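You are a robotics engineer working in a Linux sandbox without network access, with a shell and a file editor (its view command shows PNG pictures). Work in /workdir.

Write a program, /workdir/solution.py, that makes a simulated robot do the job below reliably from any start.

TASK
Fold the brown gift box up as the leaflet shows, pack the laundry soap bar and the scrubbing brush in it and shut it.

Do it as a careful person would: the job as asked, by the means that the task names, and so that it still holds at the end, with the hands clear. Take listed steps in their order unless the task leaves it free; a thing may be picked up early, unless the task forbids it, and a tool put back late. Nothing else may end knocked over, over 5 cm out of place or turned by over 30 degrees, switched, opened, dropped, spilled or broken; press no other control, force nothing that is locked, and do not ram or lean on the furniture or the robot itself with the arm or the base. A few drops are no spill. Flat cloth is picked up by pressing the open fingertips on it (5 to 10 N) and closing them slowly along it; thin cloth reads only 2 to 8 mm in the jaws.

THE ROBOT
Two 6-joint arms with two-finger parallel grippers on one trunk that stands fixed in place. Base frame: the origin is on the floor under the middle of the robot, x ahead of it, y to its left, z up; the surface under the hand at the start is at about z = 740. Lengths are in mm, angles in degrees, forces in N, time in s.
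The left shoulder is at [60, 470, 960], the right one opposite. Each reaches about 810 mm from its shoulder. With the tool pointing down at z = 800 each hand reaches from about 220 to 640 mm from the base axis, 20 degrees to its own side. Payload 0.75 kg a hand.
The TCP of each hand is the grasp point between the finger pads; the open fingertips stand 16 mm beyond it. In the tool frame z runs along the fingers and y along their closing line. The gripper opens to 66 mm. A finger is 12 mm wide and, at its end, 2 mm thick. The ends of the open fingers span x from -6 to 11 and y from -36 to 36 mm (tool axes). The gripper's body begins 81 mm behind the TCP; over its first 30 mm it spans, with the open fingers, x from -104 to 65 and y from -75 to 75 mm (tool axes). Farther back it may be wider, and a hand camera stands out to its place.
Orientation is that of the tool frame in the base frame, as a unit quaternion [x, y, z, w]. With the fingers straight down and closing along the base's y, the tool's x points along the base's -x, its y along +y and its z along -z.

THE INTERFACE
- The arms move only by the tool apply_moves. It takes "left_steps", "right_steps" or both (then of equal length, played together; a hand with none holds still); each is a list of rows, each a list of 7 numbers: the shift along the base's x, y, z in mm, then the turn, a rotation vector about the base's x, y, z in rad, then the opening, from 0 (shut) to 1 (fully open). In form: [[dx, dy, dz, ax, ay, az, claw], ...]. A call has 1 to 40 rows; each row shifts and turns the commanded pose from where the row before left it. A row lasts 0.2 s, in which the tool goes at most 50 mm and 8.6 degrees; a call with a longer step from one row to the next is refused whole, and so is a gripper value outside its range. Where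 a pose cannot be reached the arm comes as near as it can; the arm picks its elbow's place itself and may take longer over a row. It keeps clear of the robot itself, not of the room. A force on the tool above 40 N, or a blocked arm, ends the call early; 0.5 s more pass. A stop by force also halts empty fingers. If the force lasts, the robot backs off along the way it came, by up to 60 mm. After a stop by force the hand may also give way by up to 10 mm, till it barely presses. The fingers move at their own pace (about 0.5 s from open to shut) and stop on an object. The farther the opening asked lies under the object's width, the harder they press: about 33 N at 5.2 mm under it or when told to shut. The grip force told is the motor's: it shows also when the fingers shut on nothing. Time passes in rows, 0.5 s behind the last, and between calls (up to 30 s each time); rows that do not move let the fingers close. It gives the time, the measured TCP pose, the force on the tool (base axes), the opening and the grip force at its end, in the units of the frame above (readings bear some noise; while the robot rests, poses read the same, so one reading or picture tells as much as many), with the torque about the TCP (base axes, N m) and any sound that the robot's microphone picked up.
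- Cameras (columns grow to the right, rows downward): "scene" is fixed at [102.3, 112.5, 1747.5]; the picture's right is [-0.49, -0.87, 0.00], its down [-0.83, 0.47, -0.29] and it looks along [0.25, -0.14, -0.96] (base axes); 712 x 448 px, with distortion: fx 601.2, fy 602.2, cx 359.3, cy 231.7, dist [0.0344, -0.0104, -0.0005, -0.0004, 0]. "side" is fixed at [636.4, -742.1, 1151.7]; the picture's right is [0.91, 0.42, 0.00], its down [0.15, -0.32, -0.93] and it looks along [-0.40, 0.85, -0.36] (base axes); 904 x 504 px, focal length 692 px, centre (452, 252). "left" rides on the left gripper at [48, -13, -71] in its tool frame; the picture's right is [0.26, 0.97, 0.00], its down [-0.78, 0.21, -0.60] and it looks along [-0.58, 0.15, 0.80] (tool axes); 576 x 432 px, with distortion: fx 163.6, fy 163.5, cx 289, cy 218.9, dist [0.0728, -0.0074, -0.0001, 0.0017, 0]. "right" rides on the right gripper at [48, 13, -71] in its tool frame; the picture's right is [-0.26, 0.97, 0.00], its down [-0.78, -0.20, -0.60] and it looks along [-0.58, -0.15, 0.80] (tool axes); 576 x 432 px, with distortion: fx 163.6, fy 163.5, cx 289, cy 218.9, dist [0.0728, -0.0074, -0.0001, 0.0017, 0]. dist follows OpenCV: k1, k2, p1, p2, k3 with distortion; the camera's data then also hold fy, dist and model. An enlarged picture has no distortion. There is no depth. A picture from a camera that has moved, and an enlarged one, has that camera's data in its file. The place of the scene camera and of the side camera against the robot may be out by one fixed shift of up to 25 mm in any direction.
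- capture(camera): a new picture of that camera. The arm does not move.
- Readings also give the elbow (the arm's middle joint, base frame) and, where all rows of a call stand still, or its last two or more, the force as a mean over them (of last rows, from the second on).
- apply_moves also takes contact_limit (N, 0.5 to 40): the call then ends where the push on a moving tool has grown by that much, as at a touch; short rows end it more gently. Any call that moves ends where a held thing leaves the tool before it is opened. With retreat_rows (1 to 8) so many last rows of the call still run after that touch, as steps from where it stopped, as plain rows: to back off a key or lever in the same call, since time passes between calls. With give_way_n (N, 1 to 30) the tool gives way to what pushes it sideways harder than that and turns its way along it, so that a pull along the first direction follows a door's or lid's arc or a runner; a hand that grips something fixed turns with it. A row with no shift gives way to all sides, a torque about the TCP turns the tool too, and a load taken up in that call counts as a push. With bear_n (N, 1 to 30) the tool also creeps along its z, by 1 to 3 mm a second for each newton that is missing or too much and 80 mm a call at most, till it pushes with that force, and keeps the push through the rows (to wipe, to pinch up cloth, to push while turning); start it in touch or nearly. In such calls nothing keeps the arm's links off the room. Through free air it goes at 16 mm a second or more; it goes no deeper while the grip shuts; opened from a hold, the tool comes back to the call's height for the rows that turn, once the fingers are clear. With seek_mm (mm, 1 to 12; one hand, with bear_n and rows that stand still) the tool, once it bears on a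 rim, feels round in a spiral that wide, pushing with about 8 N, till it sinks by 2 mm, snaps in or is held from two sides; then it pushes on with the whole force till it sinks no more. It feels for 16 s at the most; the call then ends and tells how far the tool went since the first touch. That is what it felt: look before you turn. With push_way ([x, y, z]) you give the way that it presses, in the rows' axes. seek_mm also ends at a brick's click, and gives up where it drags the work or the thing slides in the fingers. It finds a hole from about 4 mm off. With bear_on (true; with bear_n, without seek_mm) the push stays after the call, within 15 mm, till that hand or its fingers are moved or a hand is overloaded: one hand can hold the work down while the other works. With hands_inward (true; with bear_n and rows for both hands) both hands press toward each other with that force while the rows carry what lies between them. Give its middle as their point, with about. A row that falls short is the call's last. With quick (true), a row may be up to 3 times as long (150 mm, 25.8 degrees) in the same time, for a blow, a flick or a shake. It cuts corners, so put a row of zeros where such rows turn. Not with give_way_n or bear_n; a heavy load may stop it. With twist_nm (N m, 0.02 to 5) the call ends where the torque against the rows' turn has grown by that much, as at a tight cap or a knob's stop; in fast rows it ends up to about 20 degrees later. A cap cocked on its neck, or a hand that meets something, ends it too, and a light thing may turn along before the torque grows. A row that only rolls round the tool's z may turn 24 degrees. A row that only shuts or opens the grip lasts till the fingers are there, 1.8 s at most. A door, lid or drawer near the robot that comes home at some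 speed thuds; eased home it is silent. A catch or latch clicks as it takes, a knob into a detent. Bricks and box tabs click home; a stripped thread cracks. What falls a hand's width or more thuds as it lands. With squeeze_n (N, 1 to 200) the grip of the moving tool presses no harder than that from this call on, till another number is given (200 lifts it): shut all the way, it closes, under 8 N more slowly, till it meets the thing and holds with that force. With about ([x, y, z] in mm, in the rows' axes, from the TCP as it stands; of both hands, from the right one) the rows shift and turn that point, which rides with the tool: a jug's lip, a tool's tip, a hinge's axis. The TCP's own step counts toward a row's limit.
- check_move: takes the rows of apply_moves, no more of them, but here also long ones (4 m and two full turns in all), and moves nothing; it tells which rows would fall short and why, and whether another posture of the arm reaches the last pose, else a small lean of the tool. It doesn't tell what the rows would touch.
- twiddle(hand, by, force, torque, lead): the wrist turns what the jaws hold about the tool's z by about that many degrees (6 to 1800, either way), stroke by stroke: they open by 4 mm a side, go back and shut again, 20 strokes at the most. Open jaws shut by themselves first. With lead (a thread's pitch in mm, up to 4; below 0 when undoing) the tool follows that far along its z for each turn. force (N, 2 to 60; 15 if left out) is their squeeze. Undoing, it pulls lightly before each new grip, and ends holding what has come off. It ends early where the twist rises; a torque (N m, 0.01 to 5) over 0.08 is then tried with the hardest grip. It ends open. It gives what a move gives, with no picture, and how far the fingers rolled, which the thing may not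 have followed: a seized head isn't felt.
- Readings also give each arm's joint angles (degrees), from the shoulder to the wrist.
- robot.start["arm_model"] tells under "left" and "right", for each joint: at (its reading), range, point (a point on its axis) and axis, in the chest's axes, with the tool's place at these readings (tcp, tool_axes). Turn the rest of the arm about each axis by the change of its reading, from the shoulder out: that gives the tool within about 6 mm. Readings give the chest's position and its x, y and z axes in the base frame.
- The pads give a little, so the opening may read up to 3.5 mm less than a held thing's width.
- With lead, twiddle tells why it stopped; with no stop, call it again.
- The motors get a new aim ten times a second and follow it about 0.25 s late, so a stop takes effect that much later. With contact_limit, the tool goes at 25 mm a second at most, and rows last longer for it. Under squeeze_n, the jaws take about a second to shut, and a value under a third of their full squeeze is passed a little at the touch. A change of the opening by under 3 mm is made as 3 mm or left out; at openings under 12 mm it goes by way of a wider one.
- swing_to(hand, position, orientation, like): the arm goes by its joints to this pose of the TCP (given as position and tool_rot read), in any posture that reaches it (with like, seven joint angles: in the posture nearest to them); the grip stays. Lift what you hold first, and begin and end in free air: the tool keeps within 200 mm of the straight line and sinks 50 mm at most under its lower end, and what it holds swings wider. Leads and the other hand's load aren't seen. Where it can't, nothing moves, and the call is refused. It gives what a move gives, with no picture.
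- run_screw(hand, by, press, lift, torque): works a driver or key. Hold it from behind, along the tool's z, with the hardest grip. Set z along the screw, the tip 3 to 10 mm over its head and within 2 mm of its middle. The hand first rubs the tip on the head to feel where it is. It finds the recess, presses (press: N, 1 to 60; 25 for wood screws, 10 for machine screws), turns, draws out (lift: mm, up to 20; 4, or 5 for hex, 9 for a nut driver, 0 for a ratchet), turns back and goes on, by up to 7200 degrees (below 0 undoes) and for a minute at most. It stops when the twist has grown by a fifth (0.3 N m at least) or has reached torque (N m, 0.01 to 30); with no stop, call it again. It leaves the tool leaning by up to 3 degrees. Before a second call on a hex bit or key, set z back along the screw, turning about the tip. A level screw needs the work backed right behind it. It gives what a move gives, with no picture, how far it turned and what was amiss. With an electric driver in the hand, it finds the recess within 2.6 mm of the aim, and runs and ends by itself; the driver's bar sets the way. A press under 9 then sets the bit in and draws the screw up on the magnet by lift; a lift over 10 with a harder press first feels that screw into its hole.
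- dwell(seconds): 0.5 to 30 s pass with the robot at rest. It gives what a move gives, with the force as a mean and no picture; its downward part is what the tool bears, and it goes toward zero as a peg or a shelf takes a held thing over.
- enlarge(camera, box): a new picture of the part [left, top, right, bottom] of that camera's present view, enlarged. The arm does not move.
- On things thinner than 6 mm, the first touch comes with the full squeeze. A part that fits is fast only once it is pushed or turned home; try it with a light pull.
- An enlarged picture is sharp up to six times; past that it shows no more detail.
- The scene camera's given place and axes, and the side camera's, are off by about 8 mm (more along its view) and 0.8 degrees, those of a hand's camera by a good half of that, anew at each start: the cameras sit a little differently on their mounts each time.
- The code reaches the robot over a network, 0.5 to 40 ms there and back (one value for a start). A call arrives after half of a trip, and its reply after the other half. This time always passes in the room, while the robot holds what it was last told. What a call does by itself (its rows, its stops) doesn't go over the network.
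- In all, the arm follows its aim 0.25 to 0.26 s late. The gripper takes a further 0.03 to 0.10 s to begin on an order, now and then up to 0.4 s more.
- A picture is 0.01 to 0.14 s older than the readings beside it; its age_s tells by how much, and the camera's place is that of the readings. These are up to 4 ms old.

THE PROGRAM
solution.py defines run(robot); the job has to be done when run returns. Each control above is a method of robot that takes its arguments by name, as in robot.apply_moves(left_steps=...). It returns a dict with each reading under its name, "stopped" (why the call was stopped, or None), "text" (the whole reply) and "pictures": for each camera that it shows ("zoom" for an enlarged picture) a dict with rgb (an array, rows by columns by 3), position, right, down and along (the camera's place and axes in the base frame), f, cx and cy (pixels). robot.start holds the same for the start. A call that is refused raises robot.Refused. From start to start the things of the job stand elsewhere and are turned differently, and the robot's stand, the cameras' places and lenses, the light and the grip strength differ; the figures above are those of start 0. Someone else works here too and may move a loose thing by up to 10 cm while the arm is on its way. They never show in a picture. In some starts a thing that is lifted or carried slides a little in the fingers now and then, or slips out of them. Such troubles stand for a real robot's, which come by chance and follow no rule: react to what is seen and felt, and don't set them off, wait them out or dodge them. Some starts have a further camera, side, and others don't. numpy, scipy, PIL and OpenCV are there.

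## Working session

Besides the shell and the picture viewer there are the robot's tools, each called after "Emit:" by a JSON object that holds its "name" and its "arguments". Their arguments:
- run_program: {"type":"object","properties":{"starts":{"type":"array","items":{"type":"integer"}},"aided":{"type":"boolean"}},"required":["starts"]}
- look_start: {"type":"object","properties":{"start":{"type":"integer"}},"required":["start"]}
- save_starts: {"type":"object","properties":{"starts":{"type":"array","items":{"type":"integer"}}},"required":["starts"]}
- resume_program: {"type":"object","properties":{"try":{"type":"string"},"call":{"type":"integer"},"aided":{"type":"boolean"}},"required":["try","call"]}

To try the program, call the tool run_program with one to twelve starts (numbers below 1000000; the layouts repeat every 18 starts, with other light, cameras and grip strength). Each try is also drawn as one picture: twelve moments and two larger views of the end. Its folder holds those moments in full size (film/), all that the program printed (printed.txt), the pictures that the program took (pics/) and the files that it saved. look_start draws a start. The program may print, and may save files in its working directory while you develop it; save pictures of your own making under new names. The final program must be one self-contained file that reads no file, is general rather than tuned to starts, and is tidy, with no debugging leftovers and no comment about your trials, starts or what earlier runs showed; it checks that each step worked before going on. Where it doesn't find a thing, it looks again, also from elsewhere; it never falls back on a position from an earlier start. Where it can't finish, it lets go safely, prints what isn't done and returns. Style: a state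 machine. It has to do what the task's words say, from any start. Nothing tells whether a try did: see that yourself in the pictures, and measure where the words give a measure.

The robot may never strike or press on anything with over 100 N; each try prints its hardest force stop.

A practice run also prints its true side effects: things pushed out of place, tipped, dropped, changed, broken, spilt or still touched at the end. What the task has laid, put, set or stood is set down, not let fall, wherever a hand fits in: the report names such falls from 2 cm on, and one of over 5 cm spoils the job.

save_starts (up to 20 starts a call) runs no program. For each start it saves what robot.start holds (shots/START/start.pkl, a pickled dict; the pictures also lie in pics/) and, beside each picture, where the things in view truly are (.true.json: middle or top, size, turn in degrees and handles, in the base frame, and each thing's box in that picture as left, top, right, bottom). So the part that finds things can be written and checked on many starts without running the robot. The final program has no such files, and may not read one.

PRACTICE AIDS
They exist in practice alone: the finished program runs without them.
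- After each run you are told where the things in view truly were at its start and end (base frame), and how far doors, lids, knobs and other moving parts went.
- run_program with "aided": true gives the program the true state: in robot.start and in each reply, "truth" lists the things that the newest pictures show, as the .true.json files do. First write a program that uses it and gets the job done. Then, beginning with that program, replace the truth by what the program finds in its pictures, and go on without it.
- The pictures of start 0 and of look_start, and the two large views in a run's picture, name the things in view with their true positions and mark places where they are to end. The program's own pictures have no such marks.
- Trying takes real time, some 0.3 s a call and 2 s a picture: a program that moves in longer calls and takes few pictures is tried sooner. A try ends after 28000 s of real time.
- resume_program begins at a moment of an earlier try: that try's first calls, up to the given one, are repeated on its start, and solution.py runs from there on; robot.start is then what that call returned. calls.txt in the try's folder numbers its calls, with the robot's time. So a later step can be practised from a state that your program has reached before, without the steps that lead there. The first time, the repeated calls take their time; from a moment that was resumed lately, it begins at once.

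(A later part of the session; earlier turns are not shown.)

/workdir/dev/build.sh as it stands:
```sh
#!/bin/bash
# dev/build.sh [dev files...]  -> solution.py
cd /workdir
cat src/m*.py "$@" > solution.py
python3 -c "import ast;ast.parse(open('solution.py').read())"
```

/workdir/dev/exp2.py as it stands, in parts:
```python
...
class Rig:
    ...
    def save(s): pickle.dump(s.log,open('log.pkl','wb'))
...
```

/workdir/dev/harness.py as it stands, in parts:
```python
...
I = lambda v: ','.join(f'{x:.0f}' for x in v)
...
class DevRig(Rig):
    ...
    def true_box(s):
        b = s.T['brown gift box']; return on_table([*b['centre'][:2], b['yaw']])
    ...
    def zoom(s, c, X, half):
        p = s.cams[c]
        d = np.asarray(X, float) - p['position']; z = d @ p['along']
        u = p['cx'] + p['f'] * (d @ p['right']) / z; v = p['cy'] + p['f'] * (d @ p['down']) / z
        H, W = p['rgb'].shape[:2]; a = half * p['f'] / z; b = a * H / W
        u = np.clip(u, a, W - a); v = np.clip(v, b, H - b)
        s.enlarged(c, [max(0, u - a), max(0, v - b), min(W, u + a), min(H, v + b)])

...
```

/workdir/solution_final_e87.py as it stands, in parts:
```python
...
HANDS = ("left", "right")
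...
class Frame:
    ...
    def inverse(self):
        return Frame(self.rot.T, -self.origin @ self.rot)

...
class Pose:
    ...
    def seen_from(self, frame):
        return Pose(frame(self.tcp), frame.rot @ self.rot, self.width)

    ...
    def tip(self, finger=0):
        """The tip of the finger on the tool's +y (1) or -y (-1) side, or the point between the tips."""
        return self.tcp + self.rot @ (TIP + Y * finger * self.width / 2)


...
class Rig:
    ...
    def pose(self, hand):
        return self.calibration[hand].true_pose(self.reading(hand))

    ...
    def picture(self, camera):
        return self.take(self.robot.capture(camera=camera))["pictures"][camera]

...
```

```bash
cd /workdir && cat > dev/probe.py <<'E'

def main(job):
    rig = job.rig
    for c in ('scene', 'left', 'right'):
        rig.cams[c] = rig.picture(c)
    b = rig.true_box(); inv = b.inverse()
    rig.zoom('scene', b(np.array([0, -50., 70])), 150)
    try:
        rig.cams['side'] = rig.picture('side'); rig.zoom('side', b(np.array([0, -50., 70])), 150)
    except Exception as e: print('no side')
    for h in HANDS:
        p = rig.pose(h).seen_from(inv)
        print(h, 'tip', I(p.tip()), 'z', I(p.rot[:, 2] * 100), 'x', I(p.rot[:, 0] * 100), 'F', I(inv.rot @ np.array(rig.reply[h + '_force'])))
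E
dev/build.sh dev/harness.py dev/probe.py; sed -n '/^class Rig/,$p' src/m2_rig.py
```

```text
class Rig:
    """The robot's two arms.

    `aim` is where each tool would rest now if nothing touched it. What is `sent` differs from that by the joints'
    sag, and by their friction, which makes each joint trail in the direction of its `lead`.
    """

    def __init__(self, robot):
        self.robot = robot
        self.reply = robot.start
        self.heard = ""
        self.calibration = {hand: Calibration(hand) for hand in HANDS}
        self.aim = {hand: self.pose(hand) for hand in HANDS}
        self.lead = {hand: np.zeros(6) for hand in HANDS}
        self.sent = {hand: self.command(hand) for hand in HANDS}

    def take(self, reply):
        if "left_position" in reply:
            self.reply = reply
            self.heard += reply["text"]
        return reply

    def recalibrate(self, calibration):
        hand = calibration.hand
        self.aim[hand] = calibration.true_pose(posed(hand, self.calibration[hand].read_posture(self.aim[hand])))
        self.calibration[hand] = calibration

    def pose(self, hand):
        return self.calibration[hand].true_pose(self.reading(hand))

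    def reading(self, hand):
        rot = Rotation.from_quat(self.reply[f"{hand}_tool_rot"]).as_matrix()
        width = float(np.clip(self.reply[f"{hand}_width"], 0, JAW))
        return Pose(np.array(self.reply[f"{hand}_position"], float), rot, width)

    def joints(self, hand):
        return np.delete(self.reply[f"{hand}_joint angles"], 2)

    def effort(self, hand):
        """The force with which the tool pushes."""
        return -np.array(self.reply[f"{hand}_force"], float)

    def moment(self, hand):
        return np.array(self.reply[f"{hand}_moment"], float)

    def command(self, hand):
        q = self.calibration[hand].read_posture(self.aim[hand])
        return posed(hand, q + np.append(JOINT_PLAY * self.lead[hand] - JOINT_SAG, 0))

    def next_row(self, hand):
        """The row that takes the command as near to the aim as one row can."""
        last, goal = self.sent[hand], self.command(hand)
        shift, spin = capped(goal.tcp - last.tcp, 49.5), capped(to_rotvec(goal.rot @ last.rot.T), np.radians(8.5))
        self.sent[hand] = Pose(last.tcp + shift, from_rotvec(spin) @ last.rot, goal.width)
        return [*map(float, shift), *map(float, spin), float(np.clip(goal.width / JAW, 0, 1))]

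    def rows_to(self, hand, poses, step, angle, stuck):
        rows = []
        for pose in poses:
            start = self.aim[hand]
            shift, spin = pose.tcp - start.tcp, to_rotvec(pose.rot @ start.rot.T)
            count = int(np.ceil(max(np.linalg.norm(shift) / step, np.degrees(np.linalg.norm(spin)) / angle, 1e-6)))
            for share in np.linspace(0, 1, count + 1)[1:]:
                before = posture(hand, self.aim[hand])
                self.aim[hand] = Pose(start.tcp + shift * share, from_rotvec(spin * share) @ start.rot, pose.width)
                if not stuck:
                    self.lead[hand] = np.clip(self.lead[hand] + 25 * (posture(hand, self.aim[hand]) - before)[:6], -1, 1)
                rows.append(self.next_row(hand))
        while max(map(abs, (row := self.next_row(hand))[:6])) > 1e-4:
            rows.append(row)
        return rows

    def move(self, paths, step=40.0, angle=8.0, stuck=False, **options):
        """Takes the hands through their lists of poses, together. A tool that is stuck only changes its push."""
        rows = {hand: self.rows_to(hand, poses, step, angle, stuck) for hand, poses in paths.items()}
        count = max(map(len, rows.values()))
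        for hand in rows:
            rows[hand] += [[0.0] * 6 + [rows[hand][-1][6]]] * (count - len(rows[hand]))
        for first in range(0, count, 40):
            steps = {f"{hand}_steps": part[first:first + 40] for hand, part in rows.items()}
            try:
                reply = self.take(self.robot.apply_moves(**steps, **options))
                stopped = reply["stopped"] or ("out of reach" in reply["text"] and "an arm fell short of its pose")
            except self.robot.Refused as refusal:
                stopped = str(refusal)
            if stopped:
                aims = {hand: [aim] for hand, aim in self.aim.items()}
                self.slacken()
                if "left the tool" in stopped and all(len(poses) == 1 for poses in paths.values()):
                    return self.move(aims, step, angle, stuck, **options)
                raise Trouble(stopped)

    def can_go(self, hand, poses):
        """Whether the robot itself would let a hand go through these poses."""
        sent = [self.sent[hand], *(posed(hand, self.calibration[hand].read_posture(pose) - np.append(JOINT_SAG, 0)) for pose in poses)]
        rows = [[*map(float, b.tcp - a.tcp), *map(float, to_rotvec(b.rot @ a.rot.T)), 0.0] for a, b in zip(sent, sent[1:])]
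        return f"{hand} hand would fall short" not in self.take(self.robot.check_move(**{f"{hand}_steps": rows}))

    def slacken(self):
        """After a stop, both arms are commanded to where they stand."""
        for hand in HANDS:
            self.sent[hand], self.lead[hand] = self.reading(hand).opened(self.aim[hand].width), np.zeros(6)
            sagged = posed(hand, posture(hand, self.sent[hand]) + np.append(JOINT_SAG, 0))
            self.aim[hand] = self.calibration[hand].true_pose(sagged)

    def go(self, hand, *poses, **options):
        self.move({hand: poses}, **options)

    def settle(self, *hands, within=1.5, tries=2):
        """In free air: takes the readings as the truth about the aims, and moves again where they are off."""
        goals = {hand: self.aim[hand] for hand in hands}
        for tries_left in range(tries, -1, -1):
            for hand in hands:
                self.aim[hand] = self.pose(hand).opened(goals[hand].width)
                self.sent[hand] = self.command(hand)
            off = {hand: [goal] for hand, goal in goals.items() if np.linalg.norm(goal.tcp - self.aim[hand].tcp) > within}
            if not off or not tries_left:
                return
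            self.move(off)

    def sprung(self, hand, pose, force):
        """The aim at which the soft arm pushes with that much more force than it does at `pose`."""
        jacobian = arm_forward(hand, self.joints(hand))[2]
        give = jacobian @ (jacobian[:3].T @ force / JOINT_STIFFNESS)
        return Pose(pose.tcp + 1000 * give[:3], from_rotvec(give[3:]) @ pose.rot, pose.width)

    def push(self, hand, force):
        self.go(hand, self.sprung(hand, self.aim[hand], force), stuck=True)

    def lag_force(self, hand, goal):
        """How much harder the arm would have to push to get its TCP to a goal."""
        jacobian = arm_forward(hand, self.joints(hand))[2][:3]
        return np.linalg.solve(1000 * jacobian @ (jacobian / JOINT_STIFFNESS).T, goal.tcp - self.pose(hand).tcp)

    def lag(self, hand, goal):
        return np.linalg.norm(goal.tcp - self.pose(hand).tcp)

    def follow(self, stops, most=8.0, step=12.0, note=None):
        """Goes through stops that give each hand a pose and the force expected there. A hand that lags pushes up to `most` harder."""
        extra = dict.fromkeys(HANDS, np.zeros(3))
        for goals in stops:
            self.move({hand: [self.sprung(hand, pose, force + extra[hand])] for hand, (pose, force) in goals.items()}, step=step)
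            for hand, (pose, _) in goals.items():
                extra[hand] = capped(extra[hand] + 0.6 * self.lag_force(hand, pose), most)
            if note: note("lag " + " / ".join(",".join(f"{v:.0f}" for v in pose.tcp - self.pose(hand).tcp) for hand, (pose, _) in goals.items()))

    def hold_force(self, hand, force, tries=2, within=2.5):
        """Brings the push of a tool that is stuck on something to this force."""
        for _ in range(tries):
            error = force - self.effort(hand)
            if np.linalg.norm(error) < within:
                return
            self.push(hand, 0.7 * error)

    def touch(self, hand, pose):
        """Comes straight down to a pose, or on beyond it, until a fingertip touches something firm."""
        self.go(hand, pose.shifted(Z * 9), step=25)
        self.settle(hand, tries=0)
        free = self.effort(hand)[2]
        for depth in (1, 5, 9, 13, 17):
            self.go(hand, pose.shifted(-Z * depth), step=5)
            if free - self.effort(hand)[2] > 4.5:
                return
        raise Trouble("the finger found nothing to press on")

    def press_on(self, hand, pose, force):
        self.touch(hand, pose)
        spot = self.pose(hand).tip()
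        for _ in range(4):
            self.hold_force(hand, force, tries=1, within=3.5)
            self.check_footing(hand, spot)

    def check_footing(self, hand, spot):
        """Takes the load off at once if a pressing fingertip has left its spot."""
        here = self.pose(hand)
        if np.linalg.norm(here.tip() - spot) > 8:
            self.go(hand, here.opened(self.aim[hand].width))
            raise Trouble("what the finger pressed on gave way")

    def lift_off(self, hand, height):
        """Takes the load off a pressing tool, and raises it, slowly at first."""
        here = self.pose(hand).opened(self.aim[hand].width)
        rising = [here.shifted(Z * z) for z in (0, 5, 10, 20, height)]
        self.go(hand, *rising, step=22)

    def wait(self, seconds):
        self.take(self.robot.dwell(seconds=seconds))

    def picture(self, camera):
        return self.take(self.robot.capture(camera=camera))["pictures"][camera]

    def enlarged(self, camera, box):
        return self.take(self.robot.enlarge(camera=camera, box=[int(side) for side in box]))["pictures"]["zoom"]
```

Emit:
{"name": "resume_program", "arguments": {"try": "089_start181", "call": 770, "aided": true}}

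```text
start 181: the program ran to its end; ended at 1080 s after 6 calls; force stops 0; side effects: gift box lid is still touched; picture: runs/090_start181/film.png
truly, at the start (base frame, mm): brown gift box middle [353.0, 105.0, 741.0], turned 32.0 degrees; laundry soap bar middle [486.0, -139.0, 754.0], turned 98.0 degrees; brown gift box inside top [352.0, 107.0, 743.0], turned 32.0 degrees; scrubbing brush middle [595.0, -107.0, 755.0], turned -58.0 degrees; brown gift box back wall middle [297.0, 195.0, 741.0], turned to -0.0 degrees (shut 90.0, open 0.0); brown gift box left back ear middle [196.0, 129.0, 741.0], turned to 0.0 degrees (shut 90.0, open 0.0); brown gift box left side middle [251.0, 42.0, 741.0], turned to -0.0 degrees (shut 90.0, open 0.0); brown gift box right back ear middle [400.0, 256.0, 741.0], turned to 0.0 degrees (shut 90.0, open 0.0); brown gift box right side middle [454.0, 169.0, 741.0], turned to -0.0 degrees (shut 90.0, open 0.0); brown gift box lid middle [244.0, 280.0, 741.0], turned to 0.0 degrees (shut 90.0, open 0.0); brown gift box front wall middle [408.0, 16.0, 741.0], turned to -0.0 degrees (shut 90.0, open 0.0); brown gift box left lid wing middle [150.0, 225.0, 741.0], turned to 0.0 degrees (shut 90.0, open 0.0); brown gift box right lid wing middle [334.0, 340.0, 741.0], turned to 0.0 degrees (shut 90.0, open 0.0); brown gift box wall top middle [425.0, -11.0, 741.0], turned to -0.0 degrees (shut 90.0, open 0.0); brown gift box left front ear middle [305.0, -45.0, 741.0], turned to -0.0 degrees (shut 90.0, open 0.0); brown gift box right front ear middle [509.0, 82.0, 741.0], turned to -0.0 degrees (shut 90.0, open 0.0)
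truly, at the end (base frame, mm): brown gift box middle [334.0, 127.0, 741.0], turned -171.0 degrees; laundry soap bar middle [306.0, 126.0, 757.0], turned 98.0 degrees; brown gift box inside top [334.0, 125.0, 743.0], turned -171.0 degrees; brown gift box lid middle [336.0, 116.0, 828.0], turned to 64.8 degrees (shut 90.0, open 0.0); brown gift box lid flap middle [322.0, 201.0, 848.0], turned to 49.5 degrees (shut 90.0, open 0.0); brown gift box wall top middle [323.0, 199.0, 798.0], turned to 93.3 degrees (shut 90.0, open 0.0); brown gift box left lid wing middle [417.0, 141.0, 810.0], turned to 96.6 degrees (shut 90.0, open 0.0); brown gift box right lid wing middle [249.0, 114.0, 810.0], turned to 92.7 degrees (shut 90.0, open 0.0); brown gift box front wall middle [322.0, 202.0, 770.0], turned to 89.5 degrees (shut 90.0, open 0.0); brown gift box back wall middle [346.0, 51.0, 770.0], turned to 90.4 degrees (shut 90.0, open 0.0); brown gift box left side middle [425.0, 141.0, 770.0], turned to 89.7 degrees (shut 90.0, open 0.0); brown gift box right side middle [244.0, 112.0, 770.0], turned to 90.2 degrees (shut 90.0, open 0.0); brown gift box left back ear middle [407.0, 64.0, 770.0], turned to 90.1 degrees (shut 90.0, open 0.0); brown gift box right back ear middle [284.0, 46.0, 770.0], turned to 92.5 degrees (shut 90.0, open 0.0); leaflet middle [575.0, 470.0, 873.0], turned -52.0 degrees
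truly, parts that move: brown gift box back wall turns from 90 (shut) to 0 (open) degrees: -0 at the start, -1.5 to 90.5 on the way, 90.4 at the end; brown gift box left back ear turns from 90 (shut) to 0 (open) degrees: 0 at the start, -74.7 to 172 on the way, 90.1 at the end; brown gift box left side turns from 90 (shut) to 0 (open) degrees: -0 at the start, -0 to 160.3 on the way, 89.7 at the end; brown gift box right back ear turns from 90 (shut) to 0 (open) degrees: 0 at the start, -78.9 to 172 on the way, 92.5 at the end; brown gift box right side turns from 90 (shut) to 0 (open) degrees: -0 at the start, -0 to 161.5 on the way, 90.2 at the end; brown gift box lid turns from 90 (shut) to 0 (open) degrees: 0 at the start, -0.8 to 64.8 on the way, 64.8 at the end; brown gift box front wall turns from 90 (shut) to 0 (open) degrees: -0 at the start, -0.1 to 90.5 on the way, 89.5 at the end; brown gift box left lid wing turns from 90 (shut) to 0 (open) degrees: 0 at the start, 0 to 172 on the way, 96.6 at the end
```

```bash
cd /workdir && head -c 1500 runs/090_start181/printed.txt | sed 's/  */ /g'; ls runs/090_start181/pics
```

```text
left tip 9,-129,94 z 10,43,-90 x 54,-78,-31 F 3,-2,0
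right tip -1,-8,100 z 4,-66,-75 x 7,-75,66 F -2,0,3
END t=1080 #6 (334,127,-171) fw=90 wt=93 iw=86? bw=90 l=65 lf=50 ls=90 lfe=90? lbe=90 llw=97 rs=90 rfe=90? rbe=92 rlw=93 p bar=306,126,757,98,0 brush=374,120,758,-80,0
 829_scene.json
829_scene.png
830_left.json
830_left.png
831_right.json
831_right.png
832_zoom.json
832_zoom.png
833_side.json
833_side.png
834_zoom.json
834_zoom.png
```

Emit:
{"name": "resume_program", "arguments": {"try": "089_start181", "call": 775, "aided": true}}

```text
start 181: the program ran to its end; ended at 1084 s after 6 calls; force stops 0; side effects: gift box lid is still touched; gift box flap is still touched; picture: runs/091_start181/film.png
truly, at the start (base frame, mm): brown gift box middle [353.0, 105.0, 741.0], turned 32.0 degrees; laundry soap bar middle [486.0, -139.0, 754.0], turned 98.0 degrees; brown gift box inside top [352.0, 107.0, 743.0], turned 32.0 degrees; scrubbing brush middle [595.0, -107.0, 755.0], turned -58.0 degrees; brown gift box back wall middle [297.0, 195.0, 741.0], turned to -0.0 degrees (shut 90.0, open 0.0); brown gift box left back ear middle [196.0, 129.0, 741.0], turned to 0.0 degrees (shut 90.0, open 0.0); brown gift box left side middle [251.0, 42.0, 741.0], turned to -0.0 degrees (shut 90.0, open 0.0); brown gift box right back ear middle [400.0, 256.0, 741.0], turned to 0.0 degrees (shut 90.0, open 0.0); brown gift box right side middle [454.0, 169.0, 741.0], turned to -0.0 degrees (shut 90.0, open 0.0); brown gift box lid middle [244.0, 280.0, 741.0], turned to 0.0 degrees (shut 90.0, open 0.0); brown gift box front wall middle [408.0, 16.0, 741.0], turned to -0.0 degrees (shut 90.0, open 0.0); brown gift box left lid wing middle [150.0, 225.0, 741.0], turned to 0.0 degrees (shut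 90.0, open 0.0); brown gift box right lid wing middle [334.0, 340.0, 741.0], turned to 0.0 degrees (shut 90.0, open 0.0); brown gift box wall top middle [425.0, -11.0, 741.0], turned to -0.0 degrees (shut 90.0, open 0.0); brown gift box left front ear middle [305.0, -45.0, 741.0], turned to -0.0 degrees (shut 90.0, open 0.0); brown gift box right front ear middle [509.0, 82.0, 741.0], turned to -0.0 degrees (shut 90.0, open 0.0)
truly, at the end (base frame, mm): brown gift box lid flap middle [324.0, 185.0, 823.0], turned to 90.7 degrees (shut 90.0, open 0.0); brown gift box wall top middle [323.0, 196.0, 798.0], turned to 93.3 degrees (shut 90.0, open 0.0); brown gift box lid middle [336.0, 111.0, 822.0], turned to 74.4 degrees (shut 90.0, open 0.0); brown gift box front wall middle [322.0, 200.0, 770.0], turned to 89.5 degrees (shut 90.0, open 0.0); brown gift box inner wall middle [323.0, 192.0, 770.0], turned to 85.9 degrees (shut 90.0, open 0.0); brown gift box right lid wing middle [249.0, 108.0, 803.0], turned to 92.7 degrees (shut 90.0, open 0.0); brown gift box left lid wing middle [418.0, 134.0, 803.0], turned to 96.6 degrees (shut 90.0, open 0.0); brown gift box back wall middle [346.0, 46.0, 770.0], turned to 86.2 degrees (shut 90.0, open 0.0); brown gift box right side middle [244.0, 110.0, 770.0], turned to 90.2 degrees (shut 90.0, open 0.0); brown gift box right back ear middle [284.0, 42.0, 770.0], turned to 89.9 degrees (shut 90.0, open 0.0); brown gift box left side middle [424.0, 138.0, 770.0], turned to 89.7 degrees (shut 90.0, open 0.0); brown gift box left back ear middle [407.0, 61.0, 770.0], turned to 89.4 degrees (shut 90.0, open 0.0); leaflet middle [575.0, 470.0, 873.0], turned -52.0 degrees
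truly, parts that move: brown gift box back wall turns from 90 (shut) to 0 (open) degrees: -0 at the start, -0 to 90.4 on the way, 86.2 at the end; brown gift box left back ear turns from 90 (shut) to 0 (open) degrees: 0 at the start, 0 to 89.4 on the way, 89.4 at the end; brown gift box left side turns from 90 (shut) to 0 (open) degrees: -0 at the start, -0 to 89.7 on the way, 89.7 at the end; brown gift box right back ear turns from 90 (shut) to 0 (open) degrees: 0 at the start, 0 to 89.9 on the way, 89.9 at the end; brown gift box right side turns from 90 (shut) to 0 (open) degrees: -0 at the start, -0 to 90.2 on the way, 90.2 at the end; brown gift box lid turns from 90 (shut) to 0 (open) degrees: 0 at the start, 0 to 74.4 on the way, 74.4 at the end; brown gift box front wall turns from 90 (shut) to 0 (open) degrees: -0 at the start, -0 to 89.5 on the way, 89.5 at the end; brown gift box left lid wing turns from 90 (shut) to 0 (open) degrees: 0 at the start, 0 to 96.6 on the way, 96.6 at the end
```

Emit:
{"name": "resume_program", "arguments": {"try": "089_start181", "call": 778, "aided": true}}

```text
start 181: the program ran to its end; ended at 1086 s after 6 calls; force stops 0; side effects: gift box lid is still touched; picture: runs/092_start181/film.png
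truly, at the start (base frame, mm): brown gift box middle [353.0, 105.0, 741.0], turned 32.0 degrees; laundry soap bar middle [486.0, -139.0, 754.0], turned 98.0 degrees; brown gift box inside top [352.0, 107.0, 743.0], turned 32.0 degrees; scrubbing brush middle [595.0, -107.0, 755.0], turned -58.0 degrees; brown gift box back wall middle [297.0, 195.0, 741.0], turned to -0.0 degrees (shut 90.0, open 0.0); brown gift box left back ear middle [196.0, 129.0, 741.0], turned to 0.0 degrees (shut 90.0, open 0.0); brown gift box left side middle [251.0, 42.0, 741.0], turned to -0.0 degrees (shut 90.0, open 0.0); brown gift box right back ear middle [400.0, 256.0, 741.0], turned to 0.0 degrees (shut 90.0, open 0.0); brown gift box right side middle [454.0, 169.0, 741.0], turned to -0.0 degrees (shut 90.0, open 0.0); brown gift box lid middle [244.0, 280.0, 741.0], turned to 0.0 degrees (shut 90.0, open 0.0); brown gift box front wall middle [408.0, 16.0, 741.0], turned to -0.0 degrees (shut 90.0, open 0.0); brown gift box left lid wing middle [150.0, 225.0, 741.0], turned to 0.0 degrees (shut 90.0, open 0.0); brown gift box right lid wing middle [334.0, 340.0, 741.0], turned to 0.0 degrees (shut 90.0, open 0.0); brown gift box wall top middle [425.0, -11.0, 741.0], turned to -0.0 degrees (shut 90.0, open 0.0); brown gift box left front ear middle [305.0, -45.0, 741.0], turned to -0.0 degrees (shut 90.0, open 0.0); brown gift box right front ear middle [509.0, 82.0, 741.0], turned to -0.0 degrees (shut 90.0, open 0.0)
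truly, at the end (base frame, mm): brown gift box middle [337.0, 104.0, 741.0], turned -171.0 degrees; brown gift box lid flap middle [325.0, 185.0, 805.0], turned to 50.1 degrees (shut 90.0, open 0.0); brown gift box wall top middle [326.0, 177.0, 798.0], turned to 93.3 degrees (shut 90.0, open 0.0); brown gift box lid middle [338.0, 97.0, 809.0], turned to 82.8 degrees (shut 90.0, open 0.0); brown gift box front wall middle [325.0, 180.0, 770.0], turned to 89.5 degrees (shut 90.0, open 0.0); brown gift box right lid wing middle [252.0, 91.0, 789.0], turned to 92.7 degrees (shut 90.0, open 0.0); brown gift box left lid wing middle [421.0, 116.0, 789.0], turned to 96.3 degrees (shut 90.0, open 0.0); brown gift box right side middle [246.0, 91.0, 770.0], turned to 90.2 degrees (shut 90.0, open 0.0); brown gift box left side middle [427.0, 118.0, 770.0], turned to 89.7 degrees (shut 90.0, open 0.0); brown gift box back wall middle [348.0, 28.0, 770.0], turned to 88.4 degrees (shut 90.0, open 0.0); brown gift box left back ear middle [409.0, 41.0, 770.0], turned to 89.5 degrees (shut 90.0, open 0.0); leaflet middle [575.0, 470.0, 873.0], turned -52.0 degrees
truly, parts that move: brown gift box back wall turns from 90 (shut) to 0 (open) degrees: -0 at the start, -0 to 88.4 on the way, 88.4 at the end; brown gift box left back ear turns from 90 (shut) to 0 (open) degrees: 0 at the start, 0 to 89.5 on the way, 89.5 at the end; brown gift box left side turns from 90 (shut) to 0 (open) degrees: -0 at the start, -0 to 89.7 on the way, 89.7 at the end; brown gift box right back ear turns from 90 (shut) to 0 (open) degrees: 0 at the start, 0 to 0 on the way, 0 at the end; brown gift box right side turns from 90 (shut) to 0 (open) degrees: -0 at the start, -0 to 90.2 on the way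, 90.2 at the end; brown gift box lid turns from 90 (shut) to 0 (open) degrees: 0 at the start, 0 to 82.8 on the way, 82.8 at the end; brown gift box front wall turns from 90 (shut) to 0 (open) degrees: -0 at the start, -0 to 89.5 on the way, 89.5 at the end; brown gift box left lid wing turns from 90 (shut) to 0 (open) degrees: 0 at the start, 0 to 96.6 on the way, 96.3 at the end
```

Emit:
{"name": "resume_program", "arguments": {"try": "089_start181", "call": 781, "aided": true}}

```text
start 181: the program ran to its end; ended at 1090 s after 6 calls; force stops 0; side effects: gift box lid is still touched; picture: runs/093_start181/film.png
truly, at the start (base frame, mm): brown gift box middle [353.0, 105.0, 741.0], turned 32.0 degrees; laundry soap bar middle [486.0, -139.0, 754.0], turned 98.0 degrees; brown gift box inside top [352.0, 107.0, 743.0], turned 32.0 degrees; scrubbing brush middle [595.0, -107.0, 755.0], turned -58.0 degrees; brown gift box back wall middle [297.0, 195.0, 741.0], turned to -0.0 degrees (shut 90.0, open 0.0); brown gift box left back ear middle [196.0, 129.0, 741.0], turned to 0.0 degrees (shut 90.0, open 0.0); brown gift box left side middle [251.0, 42.0, 741.0], turned to -0.0 degrees (shut 90.0, open 0.0); brown gift box right back ear middle [400.0, 256.0, 741.0], turned to 0.0 degrees (shut 90.0, open 0.0); brown gift box right side middle [454.0, 169.0, 741.0], turned to -0.0 degrees (shut 90.0, open 0.0); brown gift box lid middle [244.0, 280.0, 741.0], turned to 0.0 degrees (shut 90.0, open 0.0); brown gift box front wall middle [408.0, 16.0, 741.0], turned to -0.0 degrees (shut 90.0, open 0.0); brown gift box left lid wing middle [150.0, 225.0, 741.0], turned to 0.0 degrees (shut 90.0, open 0.0); brown gift box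 right lid wing middle [334.0, 340.0, 741.0], turned to 0.0 degrees (shut 90.0, open 0.0); brown gift box wall top middle [425.0, -11.0, 741.0], turned to -0.0 degrees (shut 90.0, open 0.0); brown gift box left front ear middle [305.0, -45.0, 741.0], turned to -0.0 degrees (shut 90.0, open 0.0); brown gift box right front ear middle [509.0, 82.0, 741.0], turned to -0.0 degrees (shut 90.0, open 0.0)
truly, at the end (base frame, mm): brown gift box middle [337.0, 105.0, 741.0], turned -171.0 degrees; brown gift box lid middle [338.0, 100.0, 800.0], turned to 88.7 degrees (shut 90.0, open 0.0); brown gift box wall top middle [326.0, 177.0, 798.0], turned to 93.3 degrees (shut 90.0, open 0.0); brown gift box lid flap middle [323.0, 194.0, 802.0], turned to -2.2 degrees (shut 90.0, open 0.0); brown gift box front wall middle [326.0, 181.0, 770.0], turned to 89.5 degrees (shut 90.0, open 0.0); brown gift box left front ear middle [388.0, 187.0, 770.0], turned to 89.6 degrees (shut 90.0, open 0.0); brown gift box right lid wing middle [252.0, 91.0, 778.0], turned to 92.7 degrees (shut 90.0, open 0.0); brown gift box left lid wing middle [421.0, 117.0, 778.0], turned to 96.3 degrees (shut 90.0, open 0.0); brown gift box right side middle [247.0, 91.0, 770.0], turned to 90.2 degrees (shut 90.0, open 0.0); brown gift box left side middle [428.0, 118.0, 770.0], turned to 89.7 degrees (shut 90.0, open 0.0); brown gift box back wall middle [349.0, 29.0, 770.0], turned to 90.4 degrees (shut 90.0, open 0.0); brown gift box right back ear middle [287.0, 23.0, 770.0], turned to 90.0 degrees (shut 90.0, open 0.0); brown gift box left back ear middle [410.0, 42.0, 770.0], turned to 90.0 degrees (shut 90.0, open 0.0); leaflet middle [575.0, 470.0, 873.0], turned -52.0 degrees
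truly, parts that move: brown gift box back wall turns from 90 (shut) to 0 (open) degrees: -0 at the start, -0 to 90.4 on the way, 90.4 at the end; brown gift box left back ear turns from 90 (shut) to 0 (open) degrees: 0 at the start, 0 to 90 on the way, 90 at the end; brown gift box left side turns from 90 (shut) to 0 (open) degrees: -0 at the start, -0 to 89.7 on the way, 89.7 at the end; brown gift box right back ear turns from 90 (shut) to 0 (open) degrees: 0 at the start, 0 to 90 on the way, 90 at the end; brown gift box right side turns from 90 (shut) to 0 (open) degrees: -0 at the start, -0 to 90.2 on the way, 90.2 at the end; brown gift box lid turns from 90 (shut) to 0 (open) degrees: 0 at the start, 0 to 88.7 on the way, 88.7 at the end; brown gift box front wall turns from 90 (shut) to 0 (open) degrees: -0 at the start, -0 to 89.5 on the way, 89.5 at the end; brown gift box left lid wing turns from 90 (shut) to 0 (open) degrees: 0 at the start, 0 to 96.6 on the way, 96.3 at the end
```

```bash
cd /workdir && for r in 091 092 093; do head -c 1500 runs/${r}_start181/printed.txt | sed 's/  */ /g'; done; python3 - <<'E'
from PIL import Image, ImageDraw
import glob
W,H=520,330
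im=Image.new('RGB',(W*3,H*4))
for j,r in enumerate(('090','091','092','093')):
    f=sorted(glob.glob(f'/workdir/runs/{r}_start181/pics/*.png'))
    for i,n in enumerate((f[1],f[3],f[5])):
        p=Image.open(n).convert('RGB'); p.thumbnail((W,H))
        ImageDraw.Draw(p).text((3,3),r+n[-12:],fill=(255,255,0))
        im.paste(p,(i*W,j*H))
im.save('/tmp/pr.png')
E
```

```text
left tip 8,-72,67 z 9,44,-89 x 54,-78,-33 F 2,-5,2
right tip 5,-12,93 z 5,-66,-75 x 8,-75,66 F -2,3,6
END t=1084 #6 (334,124,-171) fw=90 wt=93 iw=86 bw=86 l=74 lf=91 ls=90 lbe=89 llw=97 rs=90 rfe=90? rbe=90 rlw=93 p bar=306,123,757,98,0 brush=374,117,758,-80,0
 left tip 7,-87,64 z 9,44,-89 x 53,-78,-33 F -4,4,-3
right tip 6,-39,79 z 5,-66,-75 x 9,-75,66 F 4,7,2
END t=1086 #6 (337,104,-171) fw=90 wt=93 iw=86? bw=88 l=83 lf=50 ls=90 lbe=90 llw=96 rs=90 rfe=90? rlw=93 p bar=308,108,757,98,0
 left tip 6,-147,99 z 8,44,-90 x 54,-78,-33 F -4,4,-3
right tip 4,-42,63 z 4,-67,-74 x 9,-73,67 F 3,4,14
END t=1090 #6 (337,105,-171) fw=90 wt=93 iw=86? bw=90 l=89 lf=-2.2 ls=90 lfe=90 lbe=90 llw=96 rs=90 rfe=90? rbe=90 rlw=93 p bar=309,109,757,98,0
 
```

View /tmp/pr.png

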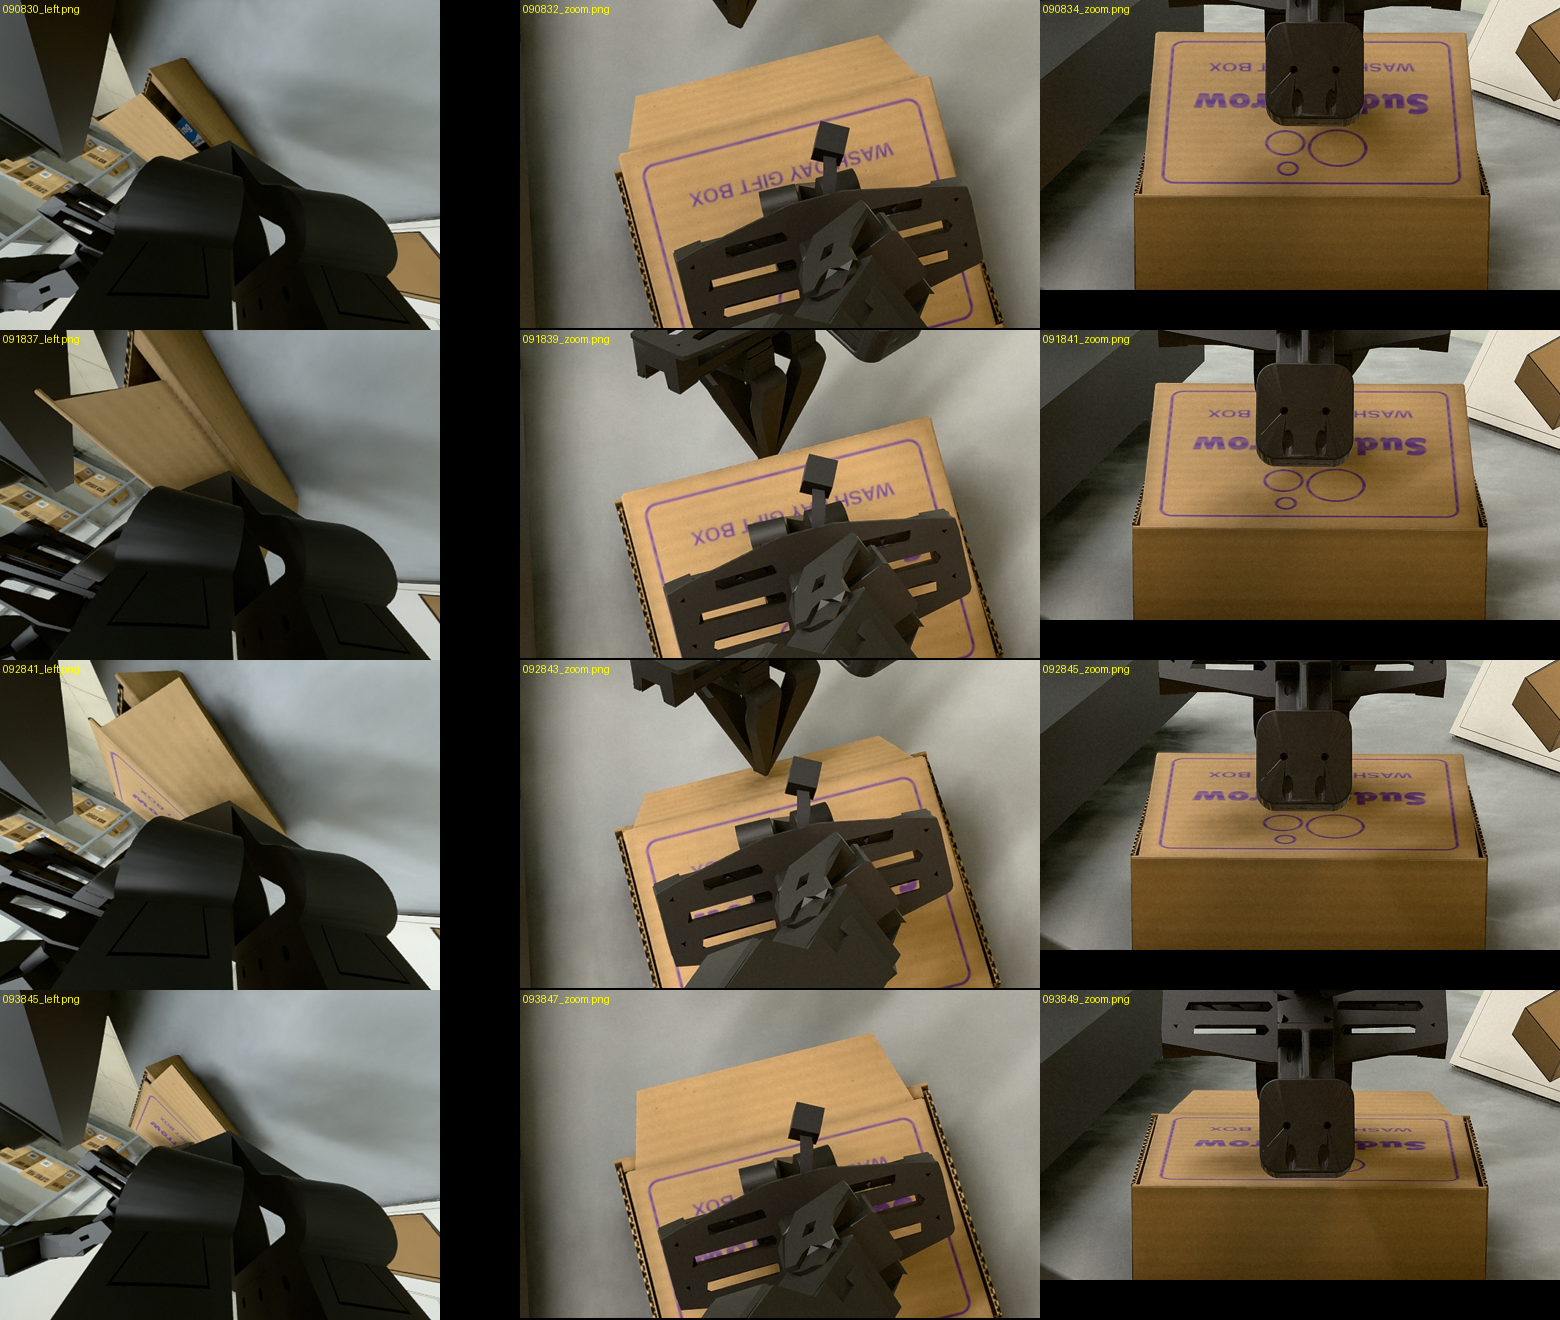

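```bash
cd /workdir && cat dev/sec.py; python3 dev/sec.py 088_start163 ShutLid | cut -c1-170; python3 dev/sec.py 088_start144 ShutLid | cut -c1-170
```

```text
# usage: sec.py RUN REGEX [which..] : prints the sections (from a '==' line to the next) whose head matches
import sys,re,glob,os
W=int(os.environ.get('W',150))
for run in sys.argv[1].split(','):
    L=[l.rstrip() for l in open(glob.glob('/workdir/runs/'+run)[-1]+'/printed.txt') if l.strip()]
    heads=[i for i,l in enumerate(L) if l.startswith('== ')]+[len(L)]
    secs=[(a,b) for a,b in zip(heads,heads[1:]) if re.search(sys.argv[2],L[a])]
    if len(sys.argv)>3: secs=[secs[int(k)] for k in sys.argv[3:] if -len(secs)<=int(k)<len(secs)]
    print('-----',run)
    for a,b in secs:
        for l in L[a:b]:
            if os.environ.get('G') and not re.search(os.environ['G'],l) and not l.startswith('== '): continue
            l=re.sub(r' p bar=.*?(\||$)',r' \1',l) if not os.environ.get('ITEMS') else l
            l=re.sub(r'\[\(\[|\]\)\]|\.(?=[,\]])','',l)
            print(re.sub(' +',' ',l)[:W])
----- 088_start163
== ShutLid lid left cost 2.3 z -0,-6,-8 tip -36,292,65 anchor -36,-71,61 -3,6,-7
 glance err 7,-2,0 lfe+8 rfe-6
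 glance err 7,-3,0 lfe+7 rfe-7
 over tip -35,2,138 F -1,-0,-4 A -35,-63,63 F -2,-2,-15 t=1074 #788 (395,35,-21) fw=90 bw=90 l=46
 down tip -36,-12,108 F -1,2,-3 A -36,-126,105 F -0,-0,4 t=1078 #790 (394,35,-21) fw=90 l=64
 glance err 8,-2,0 lfe+8 rfe-6
 poised 153 tip -36,-12,107 F -0,-1,-3 A -36,-111,89 F 2,5,-2 t=1079 #793 (394,35,-21)
 lag -1,1,1 / 1,-1,1 tip -37,-12,107 F -5,1,1 A -35,-96,79 F 0,6,-2 t=1080 #794 (395,35,-21) lf=64
 lag -1,2,3 / -0,0,0 tip -36,-12,107 F 3,-4,-6 A -34,-87,70 F 2,9,0 t=1081 #795 (395,35,-21) lf=79
 lag -1,4,4 / -0,-0,0 tip -36,-12,108 F 1,-5,-10 A -34,-79,65 F 2,11,3 t=1082 #796 (395,35,-21) lf=90
 lag 2,-5,-4 / 6,2,3 tip -41,-16,105 F -2,-1,-3 A -40,-62,71 F 3,7,-1 t=1083 #797 (395,35,-21) bw=87 l=71 lf=109
 lag 4,-3,-1 / 9,3,3 tip -44,-21,94 F 7,-2,-2 A -42,-65,69 F -0,-1,-2 t=1084 #798 (397,41,-22) l=79 lf=94 lbe=89
 lag -1,-4,-4 / 5,4,-1 tip -39,-22,87 F 2,-1,-3 A -37,-67,72 F -3,-6,3 t=1085 #799 (397,41,-22) l=83 lf=94
 let go tip -39,-22,87 F 2,-0,-3 A -37,-129,102 F -2,-5,3 t=1087 #800 (397,41,-22)
 lag 3,-1,4 tip -39,-17,70 F 0,2,-3 A -37,-129,102 F -1,-5,4 t=1088 #801 (397,41,-22) bw=88 l=91 lf=88
 lag 3,0,-1 tip -39,-18,63 F 1,-1,-8 A -37,-129,102 F -1,-4,4 t=1089 #802 (397,41,-22) l=95 lf=85
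 down tip -39,-18,63 F -1,0,-16 A -37,-129,102 F -2,-6,3 t=1090 #803 (397,41,-22)
 done t=1096 #808 (397,41,-22) fw=90 wt=88 iw=92 bw=88 l=95 lf=85 ls=90 lfe=90 lbe=90 llw=95 rs=89? rfe=90 rbe=90 rlw=94? | err 7,-2,0 l-6 lf-14 lfe+8
#### CHECK t=1096 #808 (397,41,-22) fw=90 wt=88 iw=92 bw=88 l=95 lf=85 ls=90 lfe=90 lbe=90 llw=95 rs=89? rfe=90 rbe=90 rlw=94? 
 done t=1106 #813 (397,41,-22) fw=90 wt=88 iw=92 bw=88 l=95 lf=85 ls=90 lfe=90 lbe=90 llw=95 rs=89? rfe=90 rbe=90 rlw=94? | err 7,-3,-0 l-7 lf-14 lfe+
The box is folded, packed and shut.
END t=1106 #813 (397,41,-22) fw=90 wt=88 iw=92 bw=88 l=95 lf=85 ls=90 lfe=90 lbe=90 llw=95 rs=89? rfe=90 rbe=90 rlw=94? 
----- 088_start144
== ShutLid lid left cost 1.5 z -0,-7,-7 tip -0,311,35 anchor 0,-71,61 -1,6,-8
 glance err 1,-3,-1 lfe+6 rfe+5
 glance err -1,-4,-1 lfe+6 rfe+4
 over tip 2,1,139 F 4,-4,-2 A 6,-67,63 F -0,0,-14 t=981 #702 (344,-58,-8) fw=90 bw=90 l=46 rfe=91
 down tip -1,-11,107 F -2,1,-4 A 1,-125,103 F -0,0,4 t=985 #704 (343,-59,-8) fw=90 l=65 rfe=90 brush=313,-48,758,-98,0
 glance err 1,-4,1 lfe+6 rfe+5
 poised 153 tip -2,-10,107 F -1,1,-4 A -1,-113,91 F 3,3,-1 t=987 #707 (343,-59,-8)
 lag 1,2,3 / 2,-1,4 tip -4,-9,103 F 0,-1,-4 A -2,-97,77 F 4,7,-0 t=988 #708 (343,-59,-8) l=66 lf=61
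 lag -2,1,2 / 0,0,1 tip -2,-10,106 F 6,-10,-6 A 0,-87,70 F 2,7,1 t=989 #709 (345,-61,-8) l=64 lf=81
 lag -1,-1,0 / 0,0,1 tip -2,-11,106 F 2,-7,-6 A -0,-75,69 F 3,7,0 t=990 #710 (345,-61,-8) lf=97
 lag -0,-3,-0 / 1,1,1 tip -3,-11,105 F -2,-2,-5 A -2,-64,68 F 2,6,2 t=991 #711 (344,-61,-8) lf=110
 lag 2,-2,2 / 4,1,4 tip -6,-14,96 F 4,-6,-3 A -4,-65,66 F -1,3,-1 t=992 #712 (343,-60,-8) bw=89 l=73 lf=108
 lag 2,-2,0 / 4,1,-0 tip -6,-16,90 F 5,-7,-4 A -4,-67,67 F -5,-1,4 t=992 #713 (343,-60,-8) l=76 lf=106
 lag -0,-4,-3 / 4,2,1 tip -5,-18,83 F 3,-4,-3 A -2,-68,70 F -4,-2,3 t=993 #714 (343,-58,-8) bw=87 l=84 lf=93
 let go tip -5,-18,82 F 3,-4,-2 A -0,-127,102 F -4,-4,3 t=995 #715 (343,-58,-8)
 lag 5,-3,8 tip -7,-14,65 F -1,0,-4 A -0,-127,102 F -3,-4,3 t=997 #716 (343,-58,-8) bw=88 l=94 lf=86 rlw=94
 lag 5,-0,-1 tip -7,-15,63 F 4,-3,-9 A -0,-127,102 F -4,-4,2 t=997 #717 (343,-58,-8) bw=90 l=93 lf=87
 down tip -7,-15,63 F 0,-0,-16 A -0,-127,102 F -4,-3,2 t=998 #718 (343,-58,-8) lf=88
 done t=1002 #723 (343,-58,-8) fw=90 wt=91 iw=89 bw=88 l=95 lf=85 ls=91 lfe=90 lbe=90 llw=91 rs=90? rfe=90 rbe=90 rlw=94? | err 1,-4,-0 lf+4 lfe+6 rfe
#### CHECK t=1002 #723 (343,-58,-8) fw=90 wt=91 iw=89 bw=88 l=95 lf=85 ls=91 lfe=90 lbe=90 llw=91 rs=90? rfe=90 rbe=90 rlw=94? 
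 done t=1012 #728 (343,-58,-8) fw=90 wt=91 iw=89 bw=88 l=95 lf=85 ls=91 lfe=90 lbe=90 llw=91 rs=90? rfe=90 rbe=90 rlw=94? | err 0,-4,-0 l-4 lfe+6 rfe+
The box is folded, packed and shut.
END t=1012 #728 (343,-58,-8) fw=90 wt=91 iw=89 bw=88 l=95 lf=85 ls=91 lfe=90 lbe=90 llw=91 rs=90? rfe=90 rbe=90 rlw=94? 
```

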